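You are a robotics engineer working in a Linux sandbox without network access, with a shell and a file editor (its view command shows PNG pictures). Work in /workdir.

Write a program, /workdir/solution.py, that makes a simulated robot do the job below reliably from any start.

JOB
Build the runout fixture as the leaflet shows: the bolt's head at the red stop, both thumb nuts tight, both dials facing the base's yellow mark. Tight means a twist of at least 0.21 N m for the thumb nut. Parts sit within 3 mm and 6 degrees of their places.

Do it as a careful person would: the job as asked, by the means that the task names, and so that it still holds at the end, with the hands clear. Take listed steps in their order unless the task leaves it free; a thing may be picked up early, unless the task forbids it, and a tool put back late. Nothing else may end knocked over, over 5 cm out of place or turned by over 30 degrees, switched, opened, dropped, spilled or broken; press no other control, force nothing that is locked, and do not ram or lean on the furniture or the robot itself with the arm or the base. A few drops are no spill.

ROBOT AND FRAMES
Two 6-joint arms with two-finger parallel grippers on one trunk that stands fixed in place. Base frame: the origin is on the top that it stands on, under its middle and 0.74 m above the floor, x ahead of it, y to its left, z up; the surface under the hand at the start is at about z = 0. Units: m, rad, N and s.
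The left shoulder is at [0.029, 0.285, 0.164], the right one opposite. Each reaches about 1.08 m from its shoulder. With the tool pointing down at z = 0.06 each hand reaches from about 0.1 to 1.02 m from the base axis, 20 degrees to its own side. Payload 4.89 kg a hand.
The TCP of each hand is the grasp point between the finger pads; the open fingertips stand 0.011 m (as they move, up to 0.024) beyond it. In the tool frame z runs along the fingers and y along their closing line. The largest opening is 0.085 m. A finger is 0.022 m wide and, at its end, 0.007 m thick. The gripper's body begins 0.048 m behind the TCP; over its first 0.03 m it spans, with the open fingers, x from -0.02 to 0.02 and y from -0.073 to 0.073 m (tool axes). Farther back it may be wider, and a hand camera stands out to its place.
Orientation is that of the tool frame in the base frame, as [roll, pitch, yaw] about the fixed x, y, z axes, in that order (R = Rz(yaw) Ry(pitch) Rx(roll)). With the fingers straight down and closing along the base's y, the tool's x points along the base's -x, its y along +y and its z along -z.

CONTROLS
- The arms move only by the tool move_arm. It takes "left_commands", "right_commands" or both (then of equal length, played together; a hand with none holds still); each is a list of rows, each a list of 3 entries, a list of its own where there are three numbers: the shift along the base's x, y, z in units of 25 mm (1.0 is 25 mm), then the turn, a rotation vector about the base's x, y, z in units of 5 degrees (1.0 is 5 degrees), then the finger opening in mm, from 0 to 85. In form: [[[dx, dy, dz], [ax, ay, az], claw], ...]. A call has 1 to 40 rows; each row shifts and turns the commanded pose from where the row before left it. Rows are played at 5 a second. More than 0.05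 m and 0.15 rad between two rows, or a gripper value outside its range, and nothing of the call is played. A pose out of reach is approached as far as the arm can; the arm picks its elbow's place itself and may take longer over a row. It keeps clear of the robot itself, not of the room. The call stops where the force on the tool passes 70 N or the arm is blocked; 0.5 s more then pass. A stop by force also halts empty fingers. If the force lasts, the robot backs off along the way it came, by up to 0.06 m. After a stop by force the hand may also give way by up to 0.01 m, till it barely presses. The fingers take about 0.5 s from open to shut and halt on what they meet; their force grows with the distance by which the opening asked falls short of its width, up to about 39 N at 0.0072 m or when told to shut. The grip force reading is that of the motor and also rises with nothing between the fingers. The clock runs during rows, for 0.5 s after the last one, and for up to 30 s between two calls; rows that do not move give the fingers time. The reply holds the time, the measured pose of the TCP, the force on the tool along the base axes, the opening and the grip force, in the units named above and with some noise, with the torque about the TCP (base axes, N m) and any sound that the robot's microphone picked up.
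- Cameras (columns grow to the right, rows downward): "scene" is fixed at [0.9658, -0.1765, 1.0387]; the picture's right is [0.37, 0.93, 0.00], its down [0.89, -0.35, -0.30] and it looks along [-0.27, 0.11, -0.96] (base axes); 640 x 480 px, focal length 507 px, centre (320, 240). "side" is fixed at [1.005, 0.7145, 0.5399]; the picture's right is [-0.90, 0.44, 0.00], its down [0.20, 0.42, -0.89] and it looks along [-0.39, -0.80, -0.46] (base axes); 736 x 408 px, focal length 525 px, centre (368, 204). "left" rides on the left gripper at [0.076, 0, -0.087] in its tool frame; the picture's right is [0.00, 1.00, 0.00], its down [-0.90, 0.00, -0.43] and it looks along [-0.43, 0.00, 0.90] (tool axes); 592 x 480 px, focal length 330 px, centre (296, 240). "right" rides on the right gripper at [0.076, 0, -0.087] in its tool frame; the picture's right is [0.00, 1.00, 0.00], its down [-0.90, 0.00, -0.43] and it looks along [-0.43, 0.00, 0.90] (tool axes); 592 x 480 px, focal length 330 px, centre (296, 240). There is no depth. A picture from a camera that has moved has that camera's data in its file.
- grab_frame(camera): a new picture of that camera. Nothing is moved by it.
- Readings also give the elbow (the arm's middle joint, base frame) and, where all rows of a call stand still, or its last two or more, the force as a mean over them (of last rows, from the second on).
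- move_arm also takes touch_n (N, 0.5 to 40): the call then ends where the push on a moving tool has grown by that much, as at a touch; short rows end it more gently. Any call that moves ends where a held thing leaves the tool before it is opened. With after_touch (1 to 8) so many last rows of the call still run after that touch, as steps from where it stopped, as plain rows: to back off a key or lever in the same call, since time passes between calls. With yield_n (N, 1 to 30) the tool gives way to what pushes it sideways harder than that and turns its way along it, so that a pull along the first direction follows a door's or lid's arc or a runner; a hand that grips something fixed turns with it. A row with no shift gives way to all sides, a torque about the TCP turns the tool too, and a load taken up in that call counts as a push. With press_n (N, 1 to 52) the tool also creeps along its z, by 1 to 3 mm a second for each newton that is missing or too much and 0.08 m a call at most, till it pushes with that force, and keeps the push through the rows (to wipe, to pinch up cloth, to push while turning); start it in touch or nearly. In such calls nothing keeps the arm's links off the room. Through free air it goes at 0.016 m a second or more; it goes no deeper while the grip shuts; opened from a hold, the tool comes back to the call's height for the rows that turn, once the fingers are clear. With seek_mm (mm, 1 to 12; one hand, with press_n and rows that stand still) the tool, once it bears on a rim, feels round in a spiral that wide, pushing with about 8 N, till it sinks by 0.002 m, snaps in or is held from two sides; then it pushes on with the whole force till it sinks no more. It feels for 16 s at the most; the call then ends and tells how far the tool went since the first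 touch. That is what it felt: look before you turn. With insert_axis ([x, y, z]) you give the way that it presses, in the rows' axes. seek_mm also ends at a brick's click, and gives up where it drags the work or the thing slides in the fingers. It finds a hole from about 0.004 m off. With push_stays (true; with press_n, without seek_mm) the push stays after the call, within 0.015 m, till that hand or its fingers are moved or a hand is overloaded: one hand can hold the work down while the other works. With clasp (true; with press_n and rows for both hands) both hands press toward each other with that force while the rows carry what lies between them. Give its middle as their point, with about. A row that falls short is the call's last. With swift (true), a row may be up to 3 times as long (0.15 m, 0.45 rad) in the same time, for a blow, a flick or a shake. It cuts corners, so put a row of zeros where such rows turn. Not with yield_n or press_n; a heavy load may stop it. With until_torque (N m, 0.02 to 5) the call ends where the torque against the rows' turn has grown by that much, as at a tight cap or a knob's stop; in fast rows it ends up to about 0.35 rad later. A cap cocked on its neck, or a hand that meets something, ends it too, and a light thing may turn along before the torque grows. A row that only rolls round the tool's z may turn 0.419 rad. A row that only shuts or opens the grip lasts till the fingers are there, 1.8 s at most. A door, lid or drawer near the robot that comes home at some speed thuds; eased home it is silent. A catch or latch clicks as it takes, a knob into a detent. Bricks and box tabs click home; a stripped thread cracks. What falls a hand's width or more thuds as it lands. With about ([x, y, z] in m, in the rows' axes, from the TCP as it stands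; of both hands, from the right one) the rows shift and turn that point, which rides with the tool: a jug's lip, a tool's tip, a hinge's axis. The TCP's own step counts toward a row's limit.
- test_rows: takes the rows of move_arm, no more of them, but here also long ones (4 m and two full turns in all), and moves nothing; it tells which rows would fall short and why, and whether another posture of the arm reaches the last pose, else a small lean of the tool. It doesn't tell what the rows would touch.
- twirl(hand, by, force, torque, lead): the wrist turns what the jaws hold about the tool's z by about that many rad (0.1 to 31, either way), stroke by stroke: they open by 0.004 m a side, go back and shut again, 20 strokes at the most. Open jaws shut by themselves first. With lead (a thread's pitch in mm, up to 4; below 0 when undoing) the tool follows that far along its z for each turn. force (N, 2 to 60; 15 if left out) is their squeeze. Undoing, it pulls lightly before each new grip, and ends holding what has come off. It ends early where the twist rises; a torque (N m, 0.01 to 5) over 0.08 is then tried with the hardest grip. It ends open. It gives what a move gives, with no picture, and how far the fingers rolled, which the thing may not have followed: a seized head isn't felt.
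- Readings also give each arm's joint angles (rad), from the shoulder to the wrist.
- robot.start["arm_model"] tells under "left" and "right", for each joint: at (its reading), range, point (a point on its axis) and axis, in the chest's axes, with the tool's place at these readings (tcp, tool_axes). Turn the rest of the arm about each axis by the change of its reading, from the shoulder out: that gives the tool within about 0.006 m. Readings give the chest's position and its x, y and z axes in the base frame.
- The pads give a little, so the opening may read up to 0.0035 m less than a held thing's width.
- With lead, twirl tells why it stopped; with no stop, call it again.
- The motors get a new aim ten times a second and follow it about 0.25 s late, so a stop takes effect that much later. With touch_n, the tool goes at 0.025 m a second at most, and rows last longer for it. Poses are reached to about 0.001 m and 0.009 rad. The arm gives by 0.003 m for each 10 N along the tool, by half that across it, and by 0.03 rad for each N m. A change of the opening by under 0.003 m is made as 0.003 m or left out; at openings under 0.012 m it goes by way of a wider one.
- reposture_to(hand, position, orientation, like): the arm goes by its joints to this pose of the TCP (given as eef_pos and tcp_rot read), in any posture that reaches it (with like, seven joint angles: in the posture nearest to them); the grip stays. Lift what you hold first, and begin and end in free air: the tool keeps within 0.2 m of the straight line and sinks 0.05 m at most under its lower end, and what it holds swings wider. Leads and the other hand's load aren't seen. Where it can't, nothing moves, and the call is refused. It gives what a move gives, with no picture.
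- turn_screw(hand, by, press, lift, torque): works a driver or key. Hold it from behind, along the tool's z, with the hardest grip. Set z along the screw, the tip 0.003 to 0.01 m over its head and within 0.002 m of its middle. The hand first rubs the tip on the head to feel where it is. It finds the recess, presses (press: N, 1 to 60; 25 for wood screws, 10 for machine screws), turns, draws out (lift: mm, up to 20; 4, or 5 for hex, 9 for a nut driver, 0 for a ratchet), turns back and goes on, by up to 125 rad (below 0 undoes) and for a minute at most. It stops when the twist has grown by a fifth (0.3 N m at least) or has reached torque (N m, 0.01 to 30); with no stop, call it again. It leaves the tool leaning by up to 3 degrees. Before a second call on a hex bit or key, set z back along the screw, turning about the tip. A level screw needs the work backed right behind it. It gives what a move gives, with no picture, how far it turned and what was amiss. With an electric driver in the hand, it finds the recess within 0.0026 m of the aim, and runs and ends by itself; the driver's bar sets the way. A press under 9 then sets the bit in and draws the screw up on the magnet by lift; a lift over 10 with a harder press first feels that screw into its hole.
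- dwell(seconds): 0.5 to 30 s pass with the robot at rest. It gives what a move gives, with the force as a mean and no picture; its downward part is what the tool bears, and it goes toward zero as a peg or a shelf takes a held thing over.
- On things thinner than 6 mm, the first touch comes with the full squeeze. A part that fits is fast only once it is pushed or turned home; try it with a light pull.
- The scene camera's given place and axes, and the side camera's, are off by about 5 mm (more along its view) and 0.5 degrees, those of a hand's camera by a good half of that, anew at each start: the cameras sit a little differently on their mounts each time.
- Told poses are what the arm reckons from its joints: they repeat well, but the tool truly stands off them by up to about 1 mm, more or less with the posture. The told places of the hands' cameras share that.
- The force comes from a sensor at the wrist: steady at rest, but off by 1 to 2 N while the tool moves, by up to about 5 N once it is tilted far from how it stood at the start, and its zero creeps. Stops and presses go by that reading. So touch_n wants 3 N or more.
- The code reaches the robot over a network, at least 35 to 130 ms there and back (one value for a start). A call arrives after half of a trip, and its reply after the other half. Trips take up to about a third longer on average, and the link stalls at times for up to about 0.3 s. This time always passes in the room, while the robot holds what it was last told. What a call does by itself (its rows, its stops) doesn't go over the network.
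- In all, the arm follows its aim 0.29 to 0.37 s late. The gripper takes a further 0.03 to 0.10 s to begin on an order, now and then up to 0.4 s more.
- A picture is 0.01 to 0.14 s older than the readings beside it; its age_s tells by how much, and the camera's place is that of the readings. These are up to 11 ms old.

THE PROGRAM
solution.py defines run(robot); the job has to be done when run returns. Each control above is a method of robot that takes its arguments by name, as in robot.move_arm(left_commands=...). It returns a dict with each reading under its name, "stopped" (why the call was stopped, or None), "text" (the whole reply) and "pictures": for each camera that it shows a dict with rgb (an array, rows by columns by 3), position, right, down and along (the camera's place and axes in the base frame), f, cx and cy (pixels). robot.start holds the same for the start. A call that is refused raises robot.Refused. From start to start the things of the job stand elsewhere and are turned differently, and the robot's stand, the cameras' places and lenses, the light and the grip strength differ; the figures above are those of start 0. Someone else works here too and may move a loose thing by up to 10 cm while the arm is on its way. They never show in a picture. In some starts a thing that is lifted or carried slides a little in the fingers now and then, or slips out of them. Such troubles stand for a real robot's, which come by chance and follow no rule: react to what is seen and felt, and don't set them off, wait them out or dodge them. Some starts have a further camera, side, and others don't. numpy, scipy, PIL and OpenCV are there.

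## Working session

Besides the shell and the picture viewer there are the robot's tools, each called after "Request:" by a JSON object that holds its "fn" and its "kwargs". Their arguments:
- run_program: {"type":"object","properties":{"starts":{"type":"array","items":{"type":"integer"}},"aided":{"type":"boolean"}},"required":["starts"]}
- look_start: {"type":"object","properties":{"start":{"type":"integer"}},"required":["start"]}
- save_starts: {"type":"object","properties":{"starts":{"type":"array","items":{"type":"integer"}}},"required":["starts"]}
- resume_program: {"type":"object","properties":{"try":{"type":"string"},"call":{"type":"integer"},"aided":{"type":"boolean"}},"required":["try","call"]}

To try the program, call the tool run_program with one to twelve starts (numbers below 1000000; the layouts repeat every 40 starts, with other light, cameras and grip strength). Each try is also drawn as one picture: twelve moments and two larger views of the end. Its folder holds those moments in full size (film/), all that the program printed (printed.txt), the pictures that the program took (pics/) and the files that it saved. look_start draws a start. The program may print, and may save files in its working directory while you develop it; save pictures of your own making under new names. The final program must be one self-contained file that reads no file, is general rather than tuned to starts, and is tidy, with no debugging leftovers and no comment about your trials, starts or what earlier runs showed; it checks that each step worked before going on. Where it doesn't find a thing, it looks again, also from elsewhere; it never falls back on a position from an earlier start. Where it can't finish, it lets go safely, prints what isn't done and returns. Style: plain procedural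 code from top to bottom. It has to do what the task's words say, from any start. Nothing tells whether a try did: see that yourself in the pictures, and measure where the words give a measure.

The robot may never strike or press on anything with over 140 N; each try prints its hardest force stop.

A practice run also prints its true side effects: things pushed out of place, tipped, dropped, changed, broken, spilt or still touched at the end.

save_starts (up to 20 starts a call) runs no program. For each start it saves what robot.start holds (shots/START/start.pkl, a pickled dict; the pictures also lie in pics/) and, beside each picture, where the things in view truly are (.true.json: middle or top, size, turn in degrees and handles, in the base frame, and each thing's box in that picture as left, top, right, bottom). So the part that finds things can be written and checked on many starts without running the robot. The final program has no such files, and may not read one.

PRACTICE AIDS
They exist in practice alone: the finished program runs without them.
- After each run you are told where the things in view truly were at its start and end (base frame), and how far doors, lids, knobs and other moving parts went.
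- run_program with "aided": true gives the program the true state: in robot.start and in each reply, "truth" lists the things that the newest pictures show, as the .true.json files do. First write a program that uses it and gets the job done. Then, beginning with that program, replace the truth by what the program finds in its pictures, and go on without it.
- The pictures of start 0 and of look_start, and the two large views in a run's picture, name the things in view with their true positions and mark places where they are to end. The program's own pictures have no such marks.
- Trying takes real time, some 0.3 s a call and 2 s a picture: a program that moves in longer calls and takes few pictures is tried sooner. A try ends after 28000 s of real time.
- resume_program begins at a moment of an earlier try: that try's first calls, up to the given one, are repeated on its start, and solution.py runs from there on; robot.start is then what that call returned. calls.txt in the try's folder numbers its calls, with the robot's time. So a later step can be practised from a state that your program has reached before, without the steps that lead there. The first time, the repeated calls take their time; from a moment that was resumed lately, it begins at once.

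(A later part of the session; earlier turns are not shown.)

Request:
{"fn": "run_program", "kwargs": {"starts": [126], "aided": true}}

```text
start 126: the program ran to its end; ended at 220 s after 109 calls; force stops 0; side effects: none; picture: runs/032_start126/film.png
truly, at the start (base frame, m): dowel pin middle [0.489, -0.399, 0.027], turned 84.0 degrees; dowel pin middle [0.712, -0.42, 0.017], turned 168.0 degrees; dowel pin middle [0.569, -0.316, 0.027], turned 8.0 degrees; dowel pin middle [0.444, -0.327, 0.027], turned 17.0 degrees; riser block middle [0.635, -0.362, 0.016], turned 90.0 degrees; vee block middle [0.627, -0.497, 0.014], turned -105.0 degrees; riser block middle [0.5, -0.333, 0.016], turned -154.0 degrees; vee block middle [0.499, -0.499, 0.014], turned -171.0 degrees; end stop middle [0.44, -0.362, 0.042], turned 90.0 degrees; long test bolt middle [0.651, -0.1, 0.026], turned -180.0 degrees; gauge bridge middle [0.58, -0.1, 0.024], turned 90.0 degrees; square column middle [0.645, 0.097, 0.065], turned 90.0 degrees; thick washer middle [0.645, 0.165, 0.02], turned 90.0 degrees; square column middle [0.575, 0.097, 0.065], turned 90.0 degrees; thick washer middle [0.575, 0.165, 0.02], turned 90.0 degrees; dial gauge middle [0.396, 0.189, 0.019], turned 59.0 degrees
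truly, at the end (base frame, m): dowel pin middle [0.489, -0.399, 0.027], turned 84.0 degrees; dowel pin middle [0.712, -0.42, 0.017], turned 168.0 degrees; dowel pin middle [0.569, -0.316, 0.027], turned 8.0 degrees; dowel pin middle [0.444, -0.327, 0.027], turned 17.0 degrees; riser block middle [0.635, -0.362, 0.016], turned 90.0 degrees; vee block middle [0.627, -0.497, 0.014], turned -105.0 degrees; riser block middle [0.5, -0.333, 0.016], turned -154.0 degrees; vee block middle [0.499, -0.499, 0.014], turned -171.0 degrees; end stop middle [0.44, -0.362, 0.042], turned 90.0 degrees; long test bolt middle [0.651, -0.1, 0.026], turned -180.0 degrees; gauge bridge middle [0.58, -0.1, 0.024], turned 90.0 degrees; square column middle [0.645, 0.097, 0.065], turned 90.0 degrees; thick washer middle [0.645, 0.165, 0.02], turned 90.0 degrees; square column middle [0.575, 0.097, 0.065], turned 90.0 degrees; thick washer middle [0.575, 0.165, 0.02], turned 90.0 degrees; dial gauge middle [0.617, 0.227, 0.02], turned 120.0 degrees
Stopped: dev stop.
Not fitted: dowel, dowel, dowel, dowel, riser, riser, vee, vee, stop, bolt, column, column, bridge, washer, washer, nut, nut, dial, dial.
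END call 109 t220 cpu160 setbacks 0 mem 593 cores 2
```

```bash
cd /workdir; ls; ls runs | tail -5; ls runs/032_start126 | head -30; head -80 runs/032_start126/log.txt
```

```text
build.py
data
dev.py
dev1.py
dev1b.py
ed.py
final_v1.py
lint.py
mkset.py
pics
probe.py
runs
shots
show.sh
solution.py
src
src_bak10
src_bak7
src_bak8
src_bak9
start0
t1.py
t10.py
t11.py
t12.py
t13.py
t14.py
t15.py
t16.py
t17.py
t18.py
t19.py
t2.py
t20.py
t21.py
t22.py
t23.py
t24.py
t25.py
t26.py
t27.py
t28.py
t29.py
t3.py
t30.py
t31.py
t32.py
t33.py
t34.py
t35.py
t36.py
t37.py
t38.py
t39.py
t4.py
t40.py
t41.py
t42.py
t43.py
t44.py
t45.py
t46.py
t47.py
t48.py
t49.py
t49b.py
t5.py
t50.py
t51.py
t52.py
t53.py
t54.py
t55.py
t56.py
t57.py
t58.py
t59.py
t6.py
t60.py
t61.py
t62.py
t63.py
t64.py
t65.py
t66.py
t67.py
t68.py
t69.py
t7.py
t70.py
t71.py
t72.py
t73.py
t74.py
t8.py
t9.py
tmp
tools.py
tv.py
x1.py
030_start125
030_start126
030_start127
031_start126
032_start126
calls.txt
film
film.png
log.txt
pics
printed.txt
solution.py
state79.pkl
state99.pkl
views.pkl
  #1 t4 l n14 {} at[298.7 310.  620.1] err[-1.3  0.   0.1] F[ 0.4 -0.1 -0.3] T[ 2.  7. -1.] g0.1 w85.3  
  #2 t7 r n14 {} at[510.6  -0.6 370.5] err[-0.7 -0.2 -1.1] F[-0.6 -1.1  0.4] T[ 14. -11.  -2.] g0.0 w85.3  
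  #5 t10 r n6 {} at[ 11.7 -10.  364.3] err[-0.1  0.5 -0. ] F[-2.   0.   1.5] T[ -5. -33.   1.] g0.0 w85.3  
  #6 t10 located leaflet at[-99.4  -7.4   0. ] d[-99.4  -7.4   0. ] r[ 0.   0.  -1.4] s0.39
  #7 t16 r n13 {} at[ 25.8  -0.4 136. ] err[ 0.1 -0.  -0.9] F[-0.2 -0.4  0.1] T[ 7. -5.  0.] g0.1 w85.3  
  #9 t18 r n7 {} at[ 77.6  -0.8 131.1] err[ 0.2 -0.4 -0.7] F[-1.4 -0.3  0.5] T[  0. -19.   2.] g0.2 w85.3  
  #11 t22 r n15 {} at[ 22.2  37.1 141.4] err[0.3 0.  0.6] F[ 0.2 -0.4  0.3] T[8. 2. 2.] g0.1 w85.3  
  #13 t25 r n9 {} at[  5.8 -34.1 172.3] err[-0.7  0.6  0.3] F[-1.   0.3 -0.9] T[  2. -12.  -6.] g0.0 w85.3  
  #15 t27 r n4 {} at[-19.9 -52.2 213.3] err[-0.3  0.3 -0.4] F[ 0.2  0.5 -0.4] T[-7.  1.  0.] g0.1 w85.3  
  #17 t29 r n4 {} at[ -20.1 -142.1  214. ] err[-0.5  0.4  0.3] F[-0.3  0.4 -0.3] T[-5. -5.  1.] g0.0 w85.3  
  #19 t31 r n4 {} at[ -19.7 -232.   213.4] err[-0.1  0.5 -0.3] F[-0.1  0.4 -0.1] T[-5. -2.  1.] g0.1 w85.3  
  #21 t33 r n4 {} at[ -19.6 -321.9  214.3] err[0.  0.6 0.6] F[-0.1  0.3  0.1] T[-5. -1.  1.] g0.1 w85.3  
  #23 t35 r n4 {} at[ -20.5 -412.3  214. ] err[-0.9  0.2  0.3] F[-0.1  0.4 -0.2] T[-5. -3.  1.] g0.0 w85.3  
  #25 t38 r n10 {} at[ -12.  -381.1  213.6] err[ 0.6  0.5 -0.1] F[-0.3 -0.2  0.2] T[ 6. -7.  1.] g0.1 w85.3  
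  #27 t41 r n10 {} at[ 146.9 -418.9  214. ] err[0.  0.2 0.3] F[-0.7  0.4 -0.2] T[ -5. -12.   0.] g0.1 w85.3  
  #29 t44 r n9 {} at[ 159.9 -447.8  214.2] err[ 0.4 -0.3  0.5] F[-0.5  0.4  0. ] T[-6. -8.  0.] g0.0 w85.3  
  #31 t46 r n4 {} at[ 159.7 -357.4  213.7] err[0.1 0.1 0. ] F[-0.3 -0.7  0. ] T[11. -6.  2.] g0.2 w85.3  
  #33 t48 r n4 {} at[ 158.9 -267.7  213.6] err[-0.7 -0.2 -0.1] F[ 0.1 -0.5 -0.3] T[ 9. -1.  1.] g0.0 w85.3  
  #35 t50 r n4 {} at[ 159.6 -177.3  213.6] err[ 0.   0.2 -0.1] F[-0.4 -0.4  0.2] T[ 7. -7.  0.] g0.2 w85.3  
  #37 t52 r n4 {} at[159.4 -87.7 213.6] err[-0.2 -0.2 -0.1] F[-0.4 -0.4 -0.3] T[ 7. -6.  1.] g0.1 w85.3  
  #39 t54 r n6 {} at[  5.2  35.  172.6] err[-0.5  0.1  0.6] F[ 0.5 -0.2  1.1] T[11.  2.  0.] g0.1 w85.3  
  #41 t57 r n10 {} at[ 21.4 -37.  140.7] err[ 0.3  0.5 -0.1] F[-0.7  0.6  0.1] T[-8. -9.  0.] g0.0 w85.3  
calibrated right [ 0.5 -0.1  0. ] [-2.2 -1.4 -3.7  0.2  5.3  5.7] 0.7766572385023733
  #43 t62 r n14 {} at[-175.6 -209.6  620. ] err[0.  0.3 0.3] F[ 0.2  0.3 -0.5] T[-2.  2.  3.] g0.0 w85.3  
  #44 t67 l n25 {} at[ 25.   -0.8 135.9] err[ 0.5 -0.7  0.2] F[ 0.3 -0.3  0.5] T[0. 4. 0.] g0.0 w85.3  
  #46 t70 l n6 {} at[ 75.7  -0.5 131.3] err[-0.1 -0.4  0. ] F[ 1.  -0.2  0.2] T[1. 9. 0.] g0.1 w85.3  
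  #48 t74 l n15 {} at[ 21.7 -36.4 139.4] err[ 1.  -0.3 -0.4] F[ 0.6  0.1 -0.4] T[-3.  9.  1.] g0.1 w85.3  
  #50 t76 l n8 {} at[  6.8  35.  170.9] err[ 0.6 -0.5  0.4] F[ 0.5  0.1 -0.1] T[-4.  4. -1.] g0.1 w85.3  
  #52 t78 l n4 {} at[-19.2  53.4 212.5] err[ 0.9 -0.2 -0. ] F[ 0.1  0.  -0.4] T[-3.  0.  0.] g0.1 w85.3  
  #54 t80 l n4 {} at[-20.1 143.6 212.5] err[-0.  -0.1 -0. ] F[ 0.4 -0.3  0.1] T[3. 4. 0.] g0.1 w85.3  
  #56 t82 l n4 {} at[-20.3 233.2 212.3] err[-0.2 -0.5 -0.2] F[ 0.3  0.  -0.4] T[-1.  4.  0.] g0.1 w85.3  
  #58 t84 l n4 {} at[-20.2 323.8 212.2] err[-0.1  0.1 -0.3] F[-0.1  0.2 -0.1] T[-4. -3.  0.] g0.0 w85.3  
  #60 t86 l n4 {} at[-20.5 413.3 212. ] err[-0.3 -0.4 -0.5] F[ 0.3  0.2 -0.2] T[-3.  3. -1.] g0.1 w85.3  
  #62 t89 l n10 {} at[-14.  381.9 212.5] err[-0.   0.2 -0. ] F[ 0.   0.5 -0.1] T[-9.  0. -1.] g0.0 w85.3  
  #64 t92 l n9 {} at[147.  418.7 212.3] err[ 0.8  0.6 -0.2] F[ 0.   0.  -0.2] T[-2.  1.  0.] g0.0 w85.3  
  #66 t95 l n9 {} at[159.7 446.5 212.4] err[-0.4  0.1 -0.1] F[ 0.3 -0.1  0. ] T[0. 2. 0.] g0.1 w85.3  
  #68 t97 l n4 {} at[160.1 356.2 212.4] err[-0.  -0.2 -0.1] F[0.2 0.4 0.1] T[-8.  2.  0.] g0.0 w85.3  
  #70 t99 l n4 {} at[160.1 266.4 212.3] err[-0.   0.  -0.2] F[-0.1  0.4 -0.3] T[-7. -2.  0.] g0.1 w85.3  
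  #72 t101 l n4 {} at[159.9 176.4 212.7] err[-0.2  0.   0.2] F[ 0.1  0.8 -0.4] T[-13.   1.   0.] g0.2 w85.3  
  #74 t103 l n4 {} at[160.3  86.4 212.6] err[0.2 0.  0.1] F[ 0.2  0.4 -0.5] T[-6.  3.  0.] g0.1 w85.3  
  #76 t105 l n6 {} at[  5.6 -36.  171. ] err[-0.7 -0.6  0.5] F[ 0.3 -0.5 -0.2] T[ 5.  5. -2.] g0.1 w85.3  
  #78 t108 l n9 {} at[ 20.9  36.3 139.4] err[-0.1  0.2 -0.4] F[ 0.  -0.3 -0.1] T[ 3. -1.  1.] g0.1 w85.3  
calibrated left [ 0.5 -0.1  0. ] [ -1.6  -4.2   2.8   0.3  -2.9 -13.1] 0.7078885617343053
  #79 t108 found (odd 0.00) stop at[ -35.4 -262.1   42. ] d[0. 0. 0.] r[0. 0. 0.] s0.64 up[-0.  0.  1.]
  #79 t108 found (odd 0.00) bridge at[104.9   0.   24. ] d[0. 0. 0.] r[0. 0. 0.] s0.63 up[-0.  0.  1.]
  #79 t108 found (odd 0.00) bolt at[175.2  -0.6  26. ] d[0. 0. 0.] r[0. 0. 0.] s0.47 up[0. 0. 1.]
  #79 t108 found (odd 0.00) column at[172.5 196.2  65. ] d[0. 0. 0.] r[0. 0. 0.] s0.44 up[ 0. -0.  1.]
  #79 t108 found (odd 0.00) column at[102.5 196.2  65. ] d[0. 0. 0.] r[0. 0. 0.] s0.42 up[-0. -0.  1.]
  #79 t108 found (odd 0.00) dowel at[  13.7 -299.    27. ] d[0. 0. 0.] r[0. 0. 0.] s0.60 up[0. 0. 1.]
  #79 t108 found (odd 0.00) riser at[  24.7 -233.2   16. ] d[0. 0. 0.] r[0. 0. 0.] s0.72 up[ 0. -0.  1.]
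  #79 t108 found (odd 0.00) dowel at[ -31.4 -227.    27. ] d[0. 0. 0.] r[0. 0. 0.] s0.59 up[0. 0. 1.]
  #79 t108 found (odd 0.00) riser at[ 159.6 -262.4   16. ] d[0. 0. 0.] r[0. 0. 0.] s0.68 up[0. 0. 1.]
  #79 t108 found (odd 0.00) vee at[ 151.5 -397.4   14. ] d[0. 0. 0.] r[0. 0. 0.] s0.59 up[0. 0. 1.]
  #79 t108 found (odd 0.00) vee at[  23.5 -399.1   14. ] d[0. 0. 0.] r[0. 0. 0.] s0.59 up[ 0. -0.  1.]
  #79 t108 found (odd 0.00) dowel at[ 236.6 -320.5   17. ] d[0. 0. 0.] r[0. 0. 0.] s0.53 up[-0. -0.  1.]
  #79 t108 found (odd 0.00) dowel at[  93.8 -216.2   27. ] d[0. 0. 0.] r[0. 0. 0.] s0.52 up[-0.  0.  1.]
  #79 t108 found (odd 0.02) dial at[-42.2 339.2  19. ] d[0. 0. 0.] r[0. 0. 0.] s0.50 up[1. 0. 0.]
  #79 t108 found (odd 0.00) dial at[-89.3 296.4  14.9] d[0. 0. 0.] r[0. 0. 0.] s0.43 up[ 1.   0.1 -0.2]
  #79 t108 found (odd 0.00) nut at[187.6 372.6   8. ] d[0. 0. 0.] r[0. 0. 0.] s0.47 up[-0. -0.  1.]
  #79 t108 found (odd 0.00) nut at[ 48.3 367.5  11.3] d[0. 0. 0.] r[ 0. -0. -0.] s0.51 up[-0.8  0.   0.6]
CHECKPOINT call 79 done 0 t108 cpu92 missing ['washer']
  #80 t141 l n11 {} at[-46.3 236.6 105. ] err[-0.1  1.  -0.1] F[ 0.3 -0.2 -0.3] T[2. 3. 0.] g0.1 w85.3  
  #82 t143 l n5 {} at[-46.3 365.3 104.8] err[-0.6  0.2 -0.3] F[ 0.3 -0.1 -0.4] T[0. 2. 0.] g0.1 w85.3  
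  #84 t145 l n4 {} at[-119.4  301.    96.8] err[0.1 0.4 0.4] F[ 0.5  0.1 -0.1] T[-2.  6.  0.] g0.0 w85.3  
  #85 t145 located dial at[-42.4 340.5  19. ] d[-0.2  1.3 -0. ] r[ 0.  -0.  -0.5] s0.44
  #85 t145 located dial at[-88.1 297.7  13.9] d[ 1.1  1.3 -1. ] r[ 1.9  0.1 -1.4] s0.47
plan dial left False 5.3 6.0 8.0 54 70 70 [-6. -0. 14.]
  #86 t174 l n4 {} at[-95.6 297.6  59.8] err[-0.1 -0.3  0.3] F[ 0.   0.2 -0.4] T[-6.  0.  0.] g0.0 w70.4  
  #87 t174 glance dial at[-87.5 297.9  13.9] d[0.6 0.1 0. ] r[ 0.   0.  -0.1] s0.53
  #88 t176 l n7 {'touch_n': 6} at[-95.4 297.8  27.4] err[ 0.1 -0.1 -0.1] F[-0.1  0.  -0.2] T[-3. -2.  0.] g0.0 w70.4  
  #89 t178 l n2 {} at[-95.3 297.7  27.4] err[ 0.2 -0.2 -0.1] F[-0.9  0.4  0.1] T[-5.  2. -2.] g28.9 w53.6  
  #91 t180 l n4 {} at[-95.5 297.7  52. ] err[-0.  -0.2 -0.5] F[ 0.  -0.5 -2.1] T[4. 0. 0.] g28.2 w53.6  
  #92 t185 l n21 {} at[131.8 314.3  57.2] err[ 0.  -0.3 -0.6] F[ 0.6 -0.3 -1.5] T[1. 9. 1.] g28.8 w53.6  
  #93 t185 slide dial at[-7.4 -0.  14.4] d[-1.6  0.   0.2] r[-0.  -0.7  0.1] s0.50
  #94 t188 l n6 {} at[130.8 313.3  57.9] err[-0.3 -0.1 -0.3] F[ 0.4  0.1 -1.6] T[-5.  6.  1.] g28.6 w53.6  
  #95 t188 slide dial at[-7.4  0.  14.4] d[0. 0. 0.] r[0. 0. 0.] s0.51
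  #96 t190 l n7 {'touch_n': 4} at[130.8 313.3  33.7] err[-0.3 -0.1  2.5] F[ 0.8  0.1 -1.6] T[-5. 11.  2.] g28.5 w53.6 stopped in row 7 (left hand): the force on the tool changed by as much as was asked; the commanded pose now lies on the row's line, as far along as the tool got 
  #96 t190 lowered dial at[130.8 313.3  33.7] d[-0.3 -0.1 -0.5] r[ 0.3  0.1 -0.3] s0.00
  #97 t192 l n2 {} at[130.9 313.3  33.8] err[0.1 0.  0.1] F[ 0.5  0.2 -0.5] T[-7.  7.  0.] g0.0 w70.7  
  #98 t194 l n4 {} at[130.9 313.2  63.8] err[-0.  -0.   0.1] F[ 0.3 -0.1 -0.9] T[-2.  4.  0.] g0.0 w70.7  
```

```bash
cd /workdir; wc -l src/*.py; cat src/a_head.py src/b_geom.py src/c_parts.py
```

```text
    27 src/a_head.py
   146 src/b_geom.py
   122 src/c_parts.py
   223 src/d_see.py
    35 src/dev_collect.py
   134 src/dev_hooks.py
   302 src/e_find.py
   118 src/f_room.py
   234 src/g_move.py
   211 src/h_plan.py
   311 src/i_carry.py
   257 src/j_job.py
  2120 total
"""Builds the runout fixture: dowels, risers, vee blocks, stop, bolt, columns, bridge, washers, thumb nuts, dials.

Every part is a small solid model. The hand cameras find a part by fitting its edges in several pictures, a height map
of the bench decides how it can be gripped and carried, and every step is checked by feel and by sight.
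Lengths are in metres, except in the tables of shapes, which are in millimetres.
"""
from functools import lru_cache
from types import SimpleNamespace as Record

import cv2
import numpy as np
from scipy.spatial import cKDTree
from scipy.spatial.transform import Rotation

MM = 0.001
EYE = np.eye(4)
X, Y, Z = np.eye(3)


class Trouble(Exception):
    """A step did not work and may be tried again."""


class Stuck(Exception):
    """The job cannot be finished."""


# ---------------------------------------------------------------- frames and solids

def frame(at=(0, 0, 0), turn=(0, 0, 0)):
    """A 4x4 pose from a position and a rotation vector."""
    pose = np.eye(4)
    pose[:3, :3] = Rotation.from_rotvec(turn).as_matrix()
    pose[:3, 3] = at
    return pose


def shift(x, y, z):
    """A shift in millimetres."""
    return frame(np.array([x, y, z]) * MM)


def spin(axis, degrees):
    return frame(turn=np.radians(degrees) * np.asarray(axis, float))


def moved(pose, by=(0, 0, 0), turn=(0, 0, 0)):
    """The pose turned about its own origin and shifted, both along the outer axes."""
    result = frame(pose[:3, 3] + by, turn)
    result[:3, :3] = result[:3, :3] @ pose[:3, :3]
    return result


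def gap(start, end):
    """The shift and the rotation vector that lead from one pose to another."""
    return end[:3, 3] - start[:3, 3], Rotation.from_matrix(end[:3, :3] @ start[:3, :3].T).as_rotvec()


def apply(pose, points):
    return points @ pose[:3, :3].T + pose[:3, 3]


def inverse(pose):
    return np.linalg.inv(pose)


def norm(vectors):
    return np.linalg.norm(vectors, axis=-1)


def unit(vectors):
    return vectors / (norm(vectors)[..., None] + 1e-12)


def degrees_between(a, b):
    return np.degrees(np.arccos(np.clip(unit(a) @ unit(b), -1, 1)))


def steps(low, high, most):
    return np.linspace(low, high, int(np.ceil((high - low) / most)) + 1)


def lattice(*axes):
    return np.stack(np.meshgrid(*axes, indexing="ij"), -1).reshape(-1, len(axes))


def rectangle(length, width, x=0, y=0):
    return np.array([[1, -1], [1, 1], [-1, 1], [-1, -1]]) * [length / 2, width / 2] + [x, y]


def circle(diameter, x=0, y=0, sides=24):
    angle = np.arange(sides) * 2 * np.pi / sides
    return np.c_[np.cos(angle), np.sin(angle)] * diameter * 0.502 + [x, y]


def edge_samples(a, b, one, other, smooth, pitch):
    """Points along an edge; each row holds place, direction, the two face normals and whether it is rounded."""
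    count = max(1, round(norm(b - a) / pitch))
    points = a + (np.arange(count)[:, None] + 0.5) / count * (b - a)
    return np.c_[points * MM, np.tile(np.r_[unit(b - a), one, other, smooth], (count, 1))]


def placed_edges(edges, place):
    turned = edges[:, 3:12].reshape(-1, 3) @ place[:3, :3].T
    return np.c_[apply(place, edges[:, :3]), turned.reshape(-1, 9), edges[:, 12]]


def prism(outline, low, high, place=EYE, pitch=2.5, skin=1.5):
    """A convex solid: an anticlockwise outline drawn along z. With many sides it counts as round."""
    outline = np.asarray(outline, float)
    foot, top = (np.c_[outline, np.full(len(outline), z)] for z in (low, high))
    sides = unit(np.cross(np.roll(foot, -1, 0) - foot, Z))
    edges, points = [], []
    for i, side in enumerate(sides):
        j = (i + 1) % len(sides)
        edges += [edge_samples(foot[i], foot[j], side, -Z, 0, pitch), edge_samples(top[i], top[j], side, Z, 0, pitch),
                  edge_samples(foot[j], top[j], side, sides[j], len(sides) > 8, pitch)]
        length = norm(foot[j] - foot[i])
        wall = lattice(steps(0, length, skin), steps(0, high - low, skin))
        points.append(foot[i] + wall[:, :1] / length * (foot[j] - foot[i]) + wall[:, 1:] * Z)
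    offsets = (sides * foot).sum(1)
    cap = lattice(*(steps(a, b, skin) for a, b in zip(outline.min(0), outline.max(0))), [low, high])
    points.append(cap[(cap @ sides.T <= offsets + 1e-6).all(1)])
    normals = np.vstack([sides, Z, -Z]) @ place[:3, :3].T
    return Record(normals=normals, offsets=np.r_[offsets, high, -low] * MM + normals @ place[:3, 3],
                  edges=placed_edges(np.vstack(edges), place), skin=apply(place, np.vstack(points) * MM),
                  corners=apply(place, np.vstack([foot, top]) * MM))


def block(xs, ys, zs, **options):
    return prism(rectangle(abs(xs[1] - xs[0]), abs(ys[1] - ys[0]), np.mean(xs), np.mean(ys)), *sorted(zs), **options)


def mark(outline, z, facing=1, place=EYE, pitch=2.5):
    """The rim of a hole or a label on a flat face."""
    points = np.c_[outline, np.full(len(outline), z)]
    edges = [edge_samples(a, b, facing * Z, facing * Z, 0, pitch) for a, b in zip(points, np.roll(points, -1, 0))]
    return placed_edges(np.vstack(edges), place)


def depth_in(solid, points):
    return (solid.offsets - points @ solid.normals.T).min(-1)


def shape(solids, marks=()):
    """Solids joined into one model, without the edges that lie in the joints."""
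    edges = list(marks)
    for solid in solids:
        own = solid.edges
        keep = np.ones(len(own), bool)
        for other in solids:
            if other is not solid:
                for side in (-1, 1):
                    keep &= depth_in(other, own[:, :3] + side * 0.2 * MM * unit(own[:, 6:9] - own[:, 9:12])) < 0
        edges.append(own[keep])
    skin = np.vstack([solid.skin for solid in solids])
    return Record(solids=solids, edges=np.vstack(edges), skin=skin, radius=norm(skin).max(),
                  corners=np.vstack([solid.corners for solid in solids]))


def screened(points, eye, solids):
    """Which of the points are hidden from the eye by one of the solids."""
    hidden = np.zeros(len(points), bool)
    for solid in solids:
        near = solid.offsets - 0.25 * MM - points @ solid.normals.T
        far = solid.offsets - 0.25 * MM - solid.normals @ eye
        crossing = near / (near - far + 1e-12)
        enter = np.where(near < 0, np.where(far < 0, 2, crossing), 0).max(1)
        leave = np.where(far < 0, crossing, 1).min(1)
        hidden |= enter < leave
    return hidden


# ---------------------------------------------------------------- the kit

ALONG_X = spin(Y, 90) @ spin(Z, 90)
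ALONG_Y = spin(X, -90)
MAT_TOP, BASE_TOP = 10, 30


def rod(diameter, low, high, x=0, y=0, place=EYE, **options):
    return prism(circle(diameter, x, y, 24 if diameter > 15 else 16), low, high, place, **options)


def holes(diameter, places, z, facing=1):
    return [mark(circle(diameter, x, y, 24 if diameter > 15 else 16), z, facing) for x, y in places]


def through_holes(diameter, places, half):
    return holes(diameter, places, half) + holes(diameter, places, -half, -1)


def ring(outer, inner, height):
    return shape([rod(outer, 0, height)], holes(inner, [(0, 0)], height))


PAIR = [(0, -20), (0, 20)]
BASE = shape([block((-45, 45), (-155, 155), (MAT_TOP, BASE_TOP))],
             holes(13.4, [(20, 62), (-20, 62), (20, -62), (-20, -62), (0, -100)], BASE_TOP)
             + [mark(rectangle(21.6, 21.6, 0, y), BASE_TOP) for y in (-130, 130)])
DOWEL = shape([rod(12, -15.7, 15.7), rod(9.6, -17, 17)])
RISER = shape([block((-15, 15), (-32, 32), (-6, 6))], through_holes(13.7, PAIR, 6))
VEE = shape([prism([(0, -14), (32, -14), (32, 14), (14.5, 14), (0, -0.5)], -15, 15, ALONG_X),
             prism([(0, -14), (0, -0.5), (-14.5, 14), (-32, 14), (-32, -14)], -15, 15, ALONG_X)],
            holes(13.7, PAIR, -14, -1))
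VEE.edges = VEE.edges[(abs(VEE.edges[:, 3]) < 0.9) | (abs(VEE.edges[:, 1]) > MM)]
VEE.edges[(abs(VEE.edges[:, 3]) > 0.9) & (abs(VEE.edges[:, 1]) < 20 * MM), 12] = 1
STOP = shape([rod(14, -20, 31.2), rod(12.4, -32, 32)])
BOLT = shape([rod(15.7, -75, 83.3, place=ALONG_Y), rod(12, 83.3, 85, place=ALONG_Y), rod(22, -85, -84.2, place=ALONG_Y),
              prism(circle(27.4, sides=6), -84.2, -75.6, ALONG_Y)])
COLUMN = shape([block((-10, 10), (-10, 10), (-55, 27)), rod(10, 27, 53.5), rod(8.4, 53.5, 55)])
BRIDGE = shape([block((-15, 15), (-145, 145), (-6, 6))],
               through_holes(11, [(0, -130), (0, 130)], 6) + through_holes(8.7, [(0, -33), (0, 33)], 6))
WASHER = shape([rod(26, -2, 2)], through_holes(11, [(0, 0)], 2))
NUT = shape([rod(28, -3, 8), rod(18, -8, -3)], through_holes(11.5, [(0, 0)], 8))
DIAL = shape([rod(*step, place=ALONG_X) for step in ((49.7, -9, -8), (51.8, -8, 6), (53.8, 6, 8.8), (47.3, 8.8, 10.6))]
             + [rod(7, 25.5, 35), rod(11.6, -31, -25.5), rod(8, -48.7, -31), rod(4, -67, -48.7)])
STEM = Record(solids=DIAL.solids, radius=DIAL.radius, edges=DIAL.edges[norm(DIAL.edges[:, 1:3]) > 27.5 * MM])
POST = ring(22, 9, 40)
LEAN = spin(Y, -30)
LEAFLET = shape([block((-3, 0), (-213, 213), (0, 306), place=LEAN), block((-187, -5), (-213, 213), (0, 3), skin=3)]
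                + [prism([(-5, 0), (-125, 208), (-180, 0)], y - 2, y + 2, spin(X, 90), skin=3) for y in (-130, 130)],
                [mark(rectangle(404, height, 0, 141), 0, 1, LEAN @ ALONG_X) for height in (266, 89)])
LEAFLET.edges = LEAFLET.edges[apply(inverse(LEAN), LEAFLET.edges[:, :3])[:, 0] > -MM]

# The mat and its holders, in the bench frame: the base's middle at table height, x toward its yellow mark.
MAT = (-73, 213), (-358, 358)
RINGS = [(x, -195) for x in (-5, 55, 115, 175)]
POSTS = [(-15, 225), (-15, 315)]
SOCKETS = [(100, 197), (170, 197)]
PEGS = [(100, 265), (170, 265)]
HOLDERS = ([(shape([block(*MAT, (0, MAT_TOP))]), EYE), (BASE, EYE)]
           + [(ring(22, 14, 10), shift(x, y, MAT_TOP)) for x, y in RINGS + [(-35, -262)]]
           + [(POST, shift(x, y, MAT_TOP)) for x, y in POSTS]
           + [(shape([block((-16, 16), (-16, 16), (0, 14))]), shift(x, y, MAT_TOP)) for x, y in SOCKETS]
           + [(shape([rod(18, 0, 8), rod(9, 8, 12)]), shift(x, y, MAT_TOP)) for x, y in PEGS]
           + [(shape([block((-22, 22), (-6, 6), (0, 14))]), shift(105, y, MAT_TOP)) for y in (-87, 87)]
           + [(shape([block((-15, 15), (-6, 6), (0, 15))]), shift(175, y, MAT_TOP)) for y in (-48, 48)])


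def hold(place, width, across, up, cost=0):
    """A place for the pads: they close along the place's y and should cover the patch in its x and z."""
    return Record(place=place, width=width, cost=cost,
                  patch=apply(place, lattice(steps(*across, 2), [0], steps(*up, 1)) * MM))


def kind(model, count, sure, rests, fold, flips, holds, homes=()):
    """sure: the least score of a true fit. rests: the model's axes that point up when it lies still. fold: how many
    turns about z look alike (24: round). flips: whether it is the same upside down. homes: its places in holders."""
    turns = [spin(Z, 360 * k / fold) for k in range(fold)]
    return Record(model=model, count=count, sure=sure, rests=rests, round=fold == 24, turns=turns, holds=holds,
                  homes=homes, alike=turns + [spin(Y, 180) @ turn for turn in turns if flips])


CROSS = spin(Z, 90)
KINDS = {
    "bridge": kind(BRIDGE, 1, 0.4, [Z], 2, True, [hold(CROSS, 30, (-11, 11), (-5, 6))], [shift(105, 0, 24)]),
    "bolt": kind(BOLT, 1, 0.3, [Z], 1, True, [hold(CROSS, 16, (-11, 11), (-6, 6))], [shift(175, 0, 26)]),
    "column": kind(COLUMN, 2, 0.3, [Z, X], 4, False, [hold(EYE, 20, (-10, 10), (3, 27))],
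                   [shift(x, y, 65) for x, y in SOCKETS]),
    "stop": kind(STOP, 1, 0.35, [Z, X], 24, False, [hold(EYE, 14, (0, 0), (12, 32)), hold(ALONG_Y, 64, (-4, 4), (-4, 4), 2)],
                 [shift(-35, -262, 42)]),
    "washer": kind(WASHER, 2, 0.38, [Z], 24, True, [hold(EYE, 26, (0, 0), (-3.5, 2))], [shift(x, y, 20) for x, y in PEGS]),
    "dial": kind(DIAL, 2, 0.3, [X, -X], 1, False, [hold(shift(0.9, 0, 0) @ CROSS, 19, (-11, 11), (-4, 24), -1)]
                 + [hold(spin(X, turn), 54, (-9, 9), (-2, 2), (turn / 50) ** 2) for turn in range(-45, 46, 15)],
                 [shift(x, y, 81) @ spin(Z, yaw) for x, y in POSTS for yaw in range(0, 180, 15)]),
    "riser": kind(RISER, 2, 0.4, [Z, X], 2, True, [hold(CROSS, 30, (-11, 11), (-3.5, 6)),
                                                   hold(EYE, 64, (-11, 11), (-3.5, 6)),
                                                   hold(shift(0, 21, 0) @ CROSS, 30, (-11, 11), (-3.5, 6), 3)]),
    "vee": kind(VEE, 2, 0.33, [Z, X, -Z, Y], 2, False, [hold(CROSS, 30, (-11, 11), (-10, 0)),
                                                        hold(EYE, 64, (-11, 11), (-6, 12)),
                                                        hold(shift(0, 21, 0) @ CROSS, 30, (-10, 10), (-6, 12), 3)]),
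    "nut": kind(NUT, 2, 0.36, [Z, X, -Z], 24, False, [hold(EYE, 28, (0, 0), (-3, 8))]),
    "dowel": kind(DOWEL, 4, 0.27, [Z, X], 24, True, [hold(EYE, 12, (0, 0), (1, 16)), hold(ALONG_Y, 34, (-4, 4), (-4, 4), 2)],
                  [shift(x, y, 27) for x, y in RINGS]),
}
PERCHES = {"dial": [unit(Y + 0.45 * Z)]}  # further axes that may point up
LOOK_ALIKE = {"vee": [spin(Y, turn) for turn in (-20, 20, 90, 180, 270)],
              "nut": [spin(Y, 180), spin(Y, 180) @ shift(0, 0, -5)],
              "column": [shift(0, 0, z) @ spin(Y, turn) for z in (-28, 0, 28) for turn in (0, 180)]
              + [shift(0, 0, -55) @ spin(axis, 9) @ shift(0, 0, 55) for axis in (X, Y, -X, -Y)],
              "dial": [spin(X, turn) for turn in range(6, 360, 6)] + [spin(a, turn) for a in (Y, Z) for turn in (-12, 12)]}

# The leaflet's steps in their order, each with the pose in which the part is to end.
STEPS = ([("dowel", shift(x, y, 35)) for y in (-62, 62) for x in (-20, 20)]
         + [("riser", shift(0, y, 36) @ CROSS) for y in (-62, 62)]
         + [("vee", shift(0, y, 56) @ CROSS) for y in (-62, 62)]
         + [("stop", shift(0, -100, 50)), ("bolt", shift(0, -7.7, 67))]
         + [("column", shift(0, y, 73)) for y in (-130, 130)]
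         + [("bridge", shift(0, 0, 106))]
         + [("washer", shift(0, y, 114)) for y in (-130, 130)]
         + [("nut", shift(0, y, 124)) for y in (-130, 130)]
         + [("dial", shift(0, y, 143)) for y in (-33, 33)])
```

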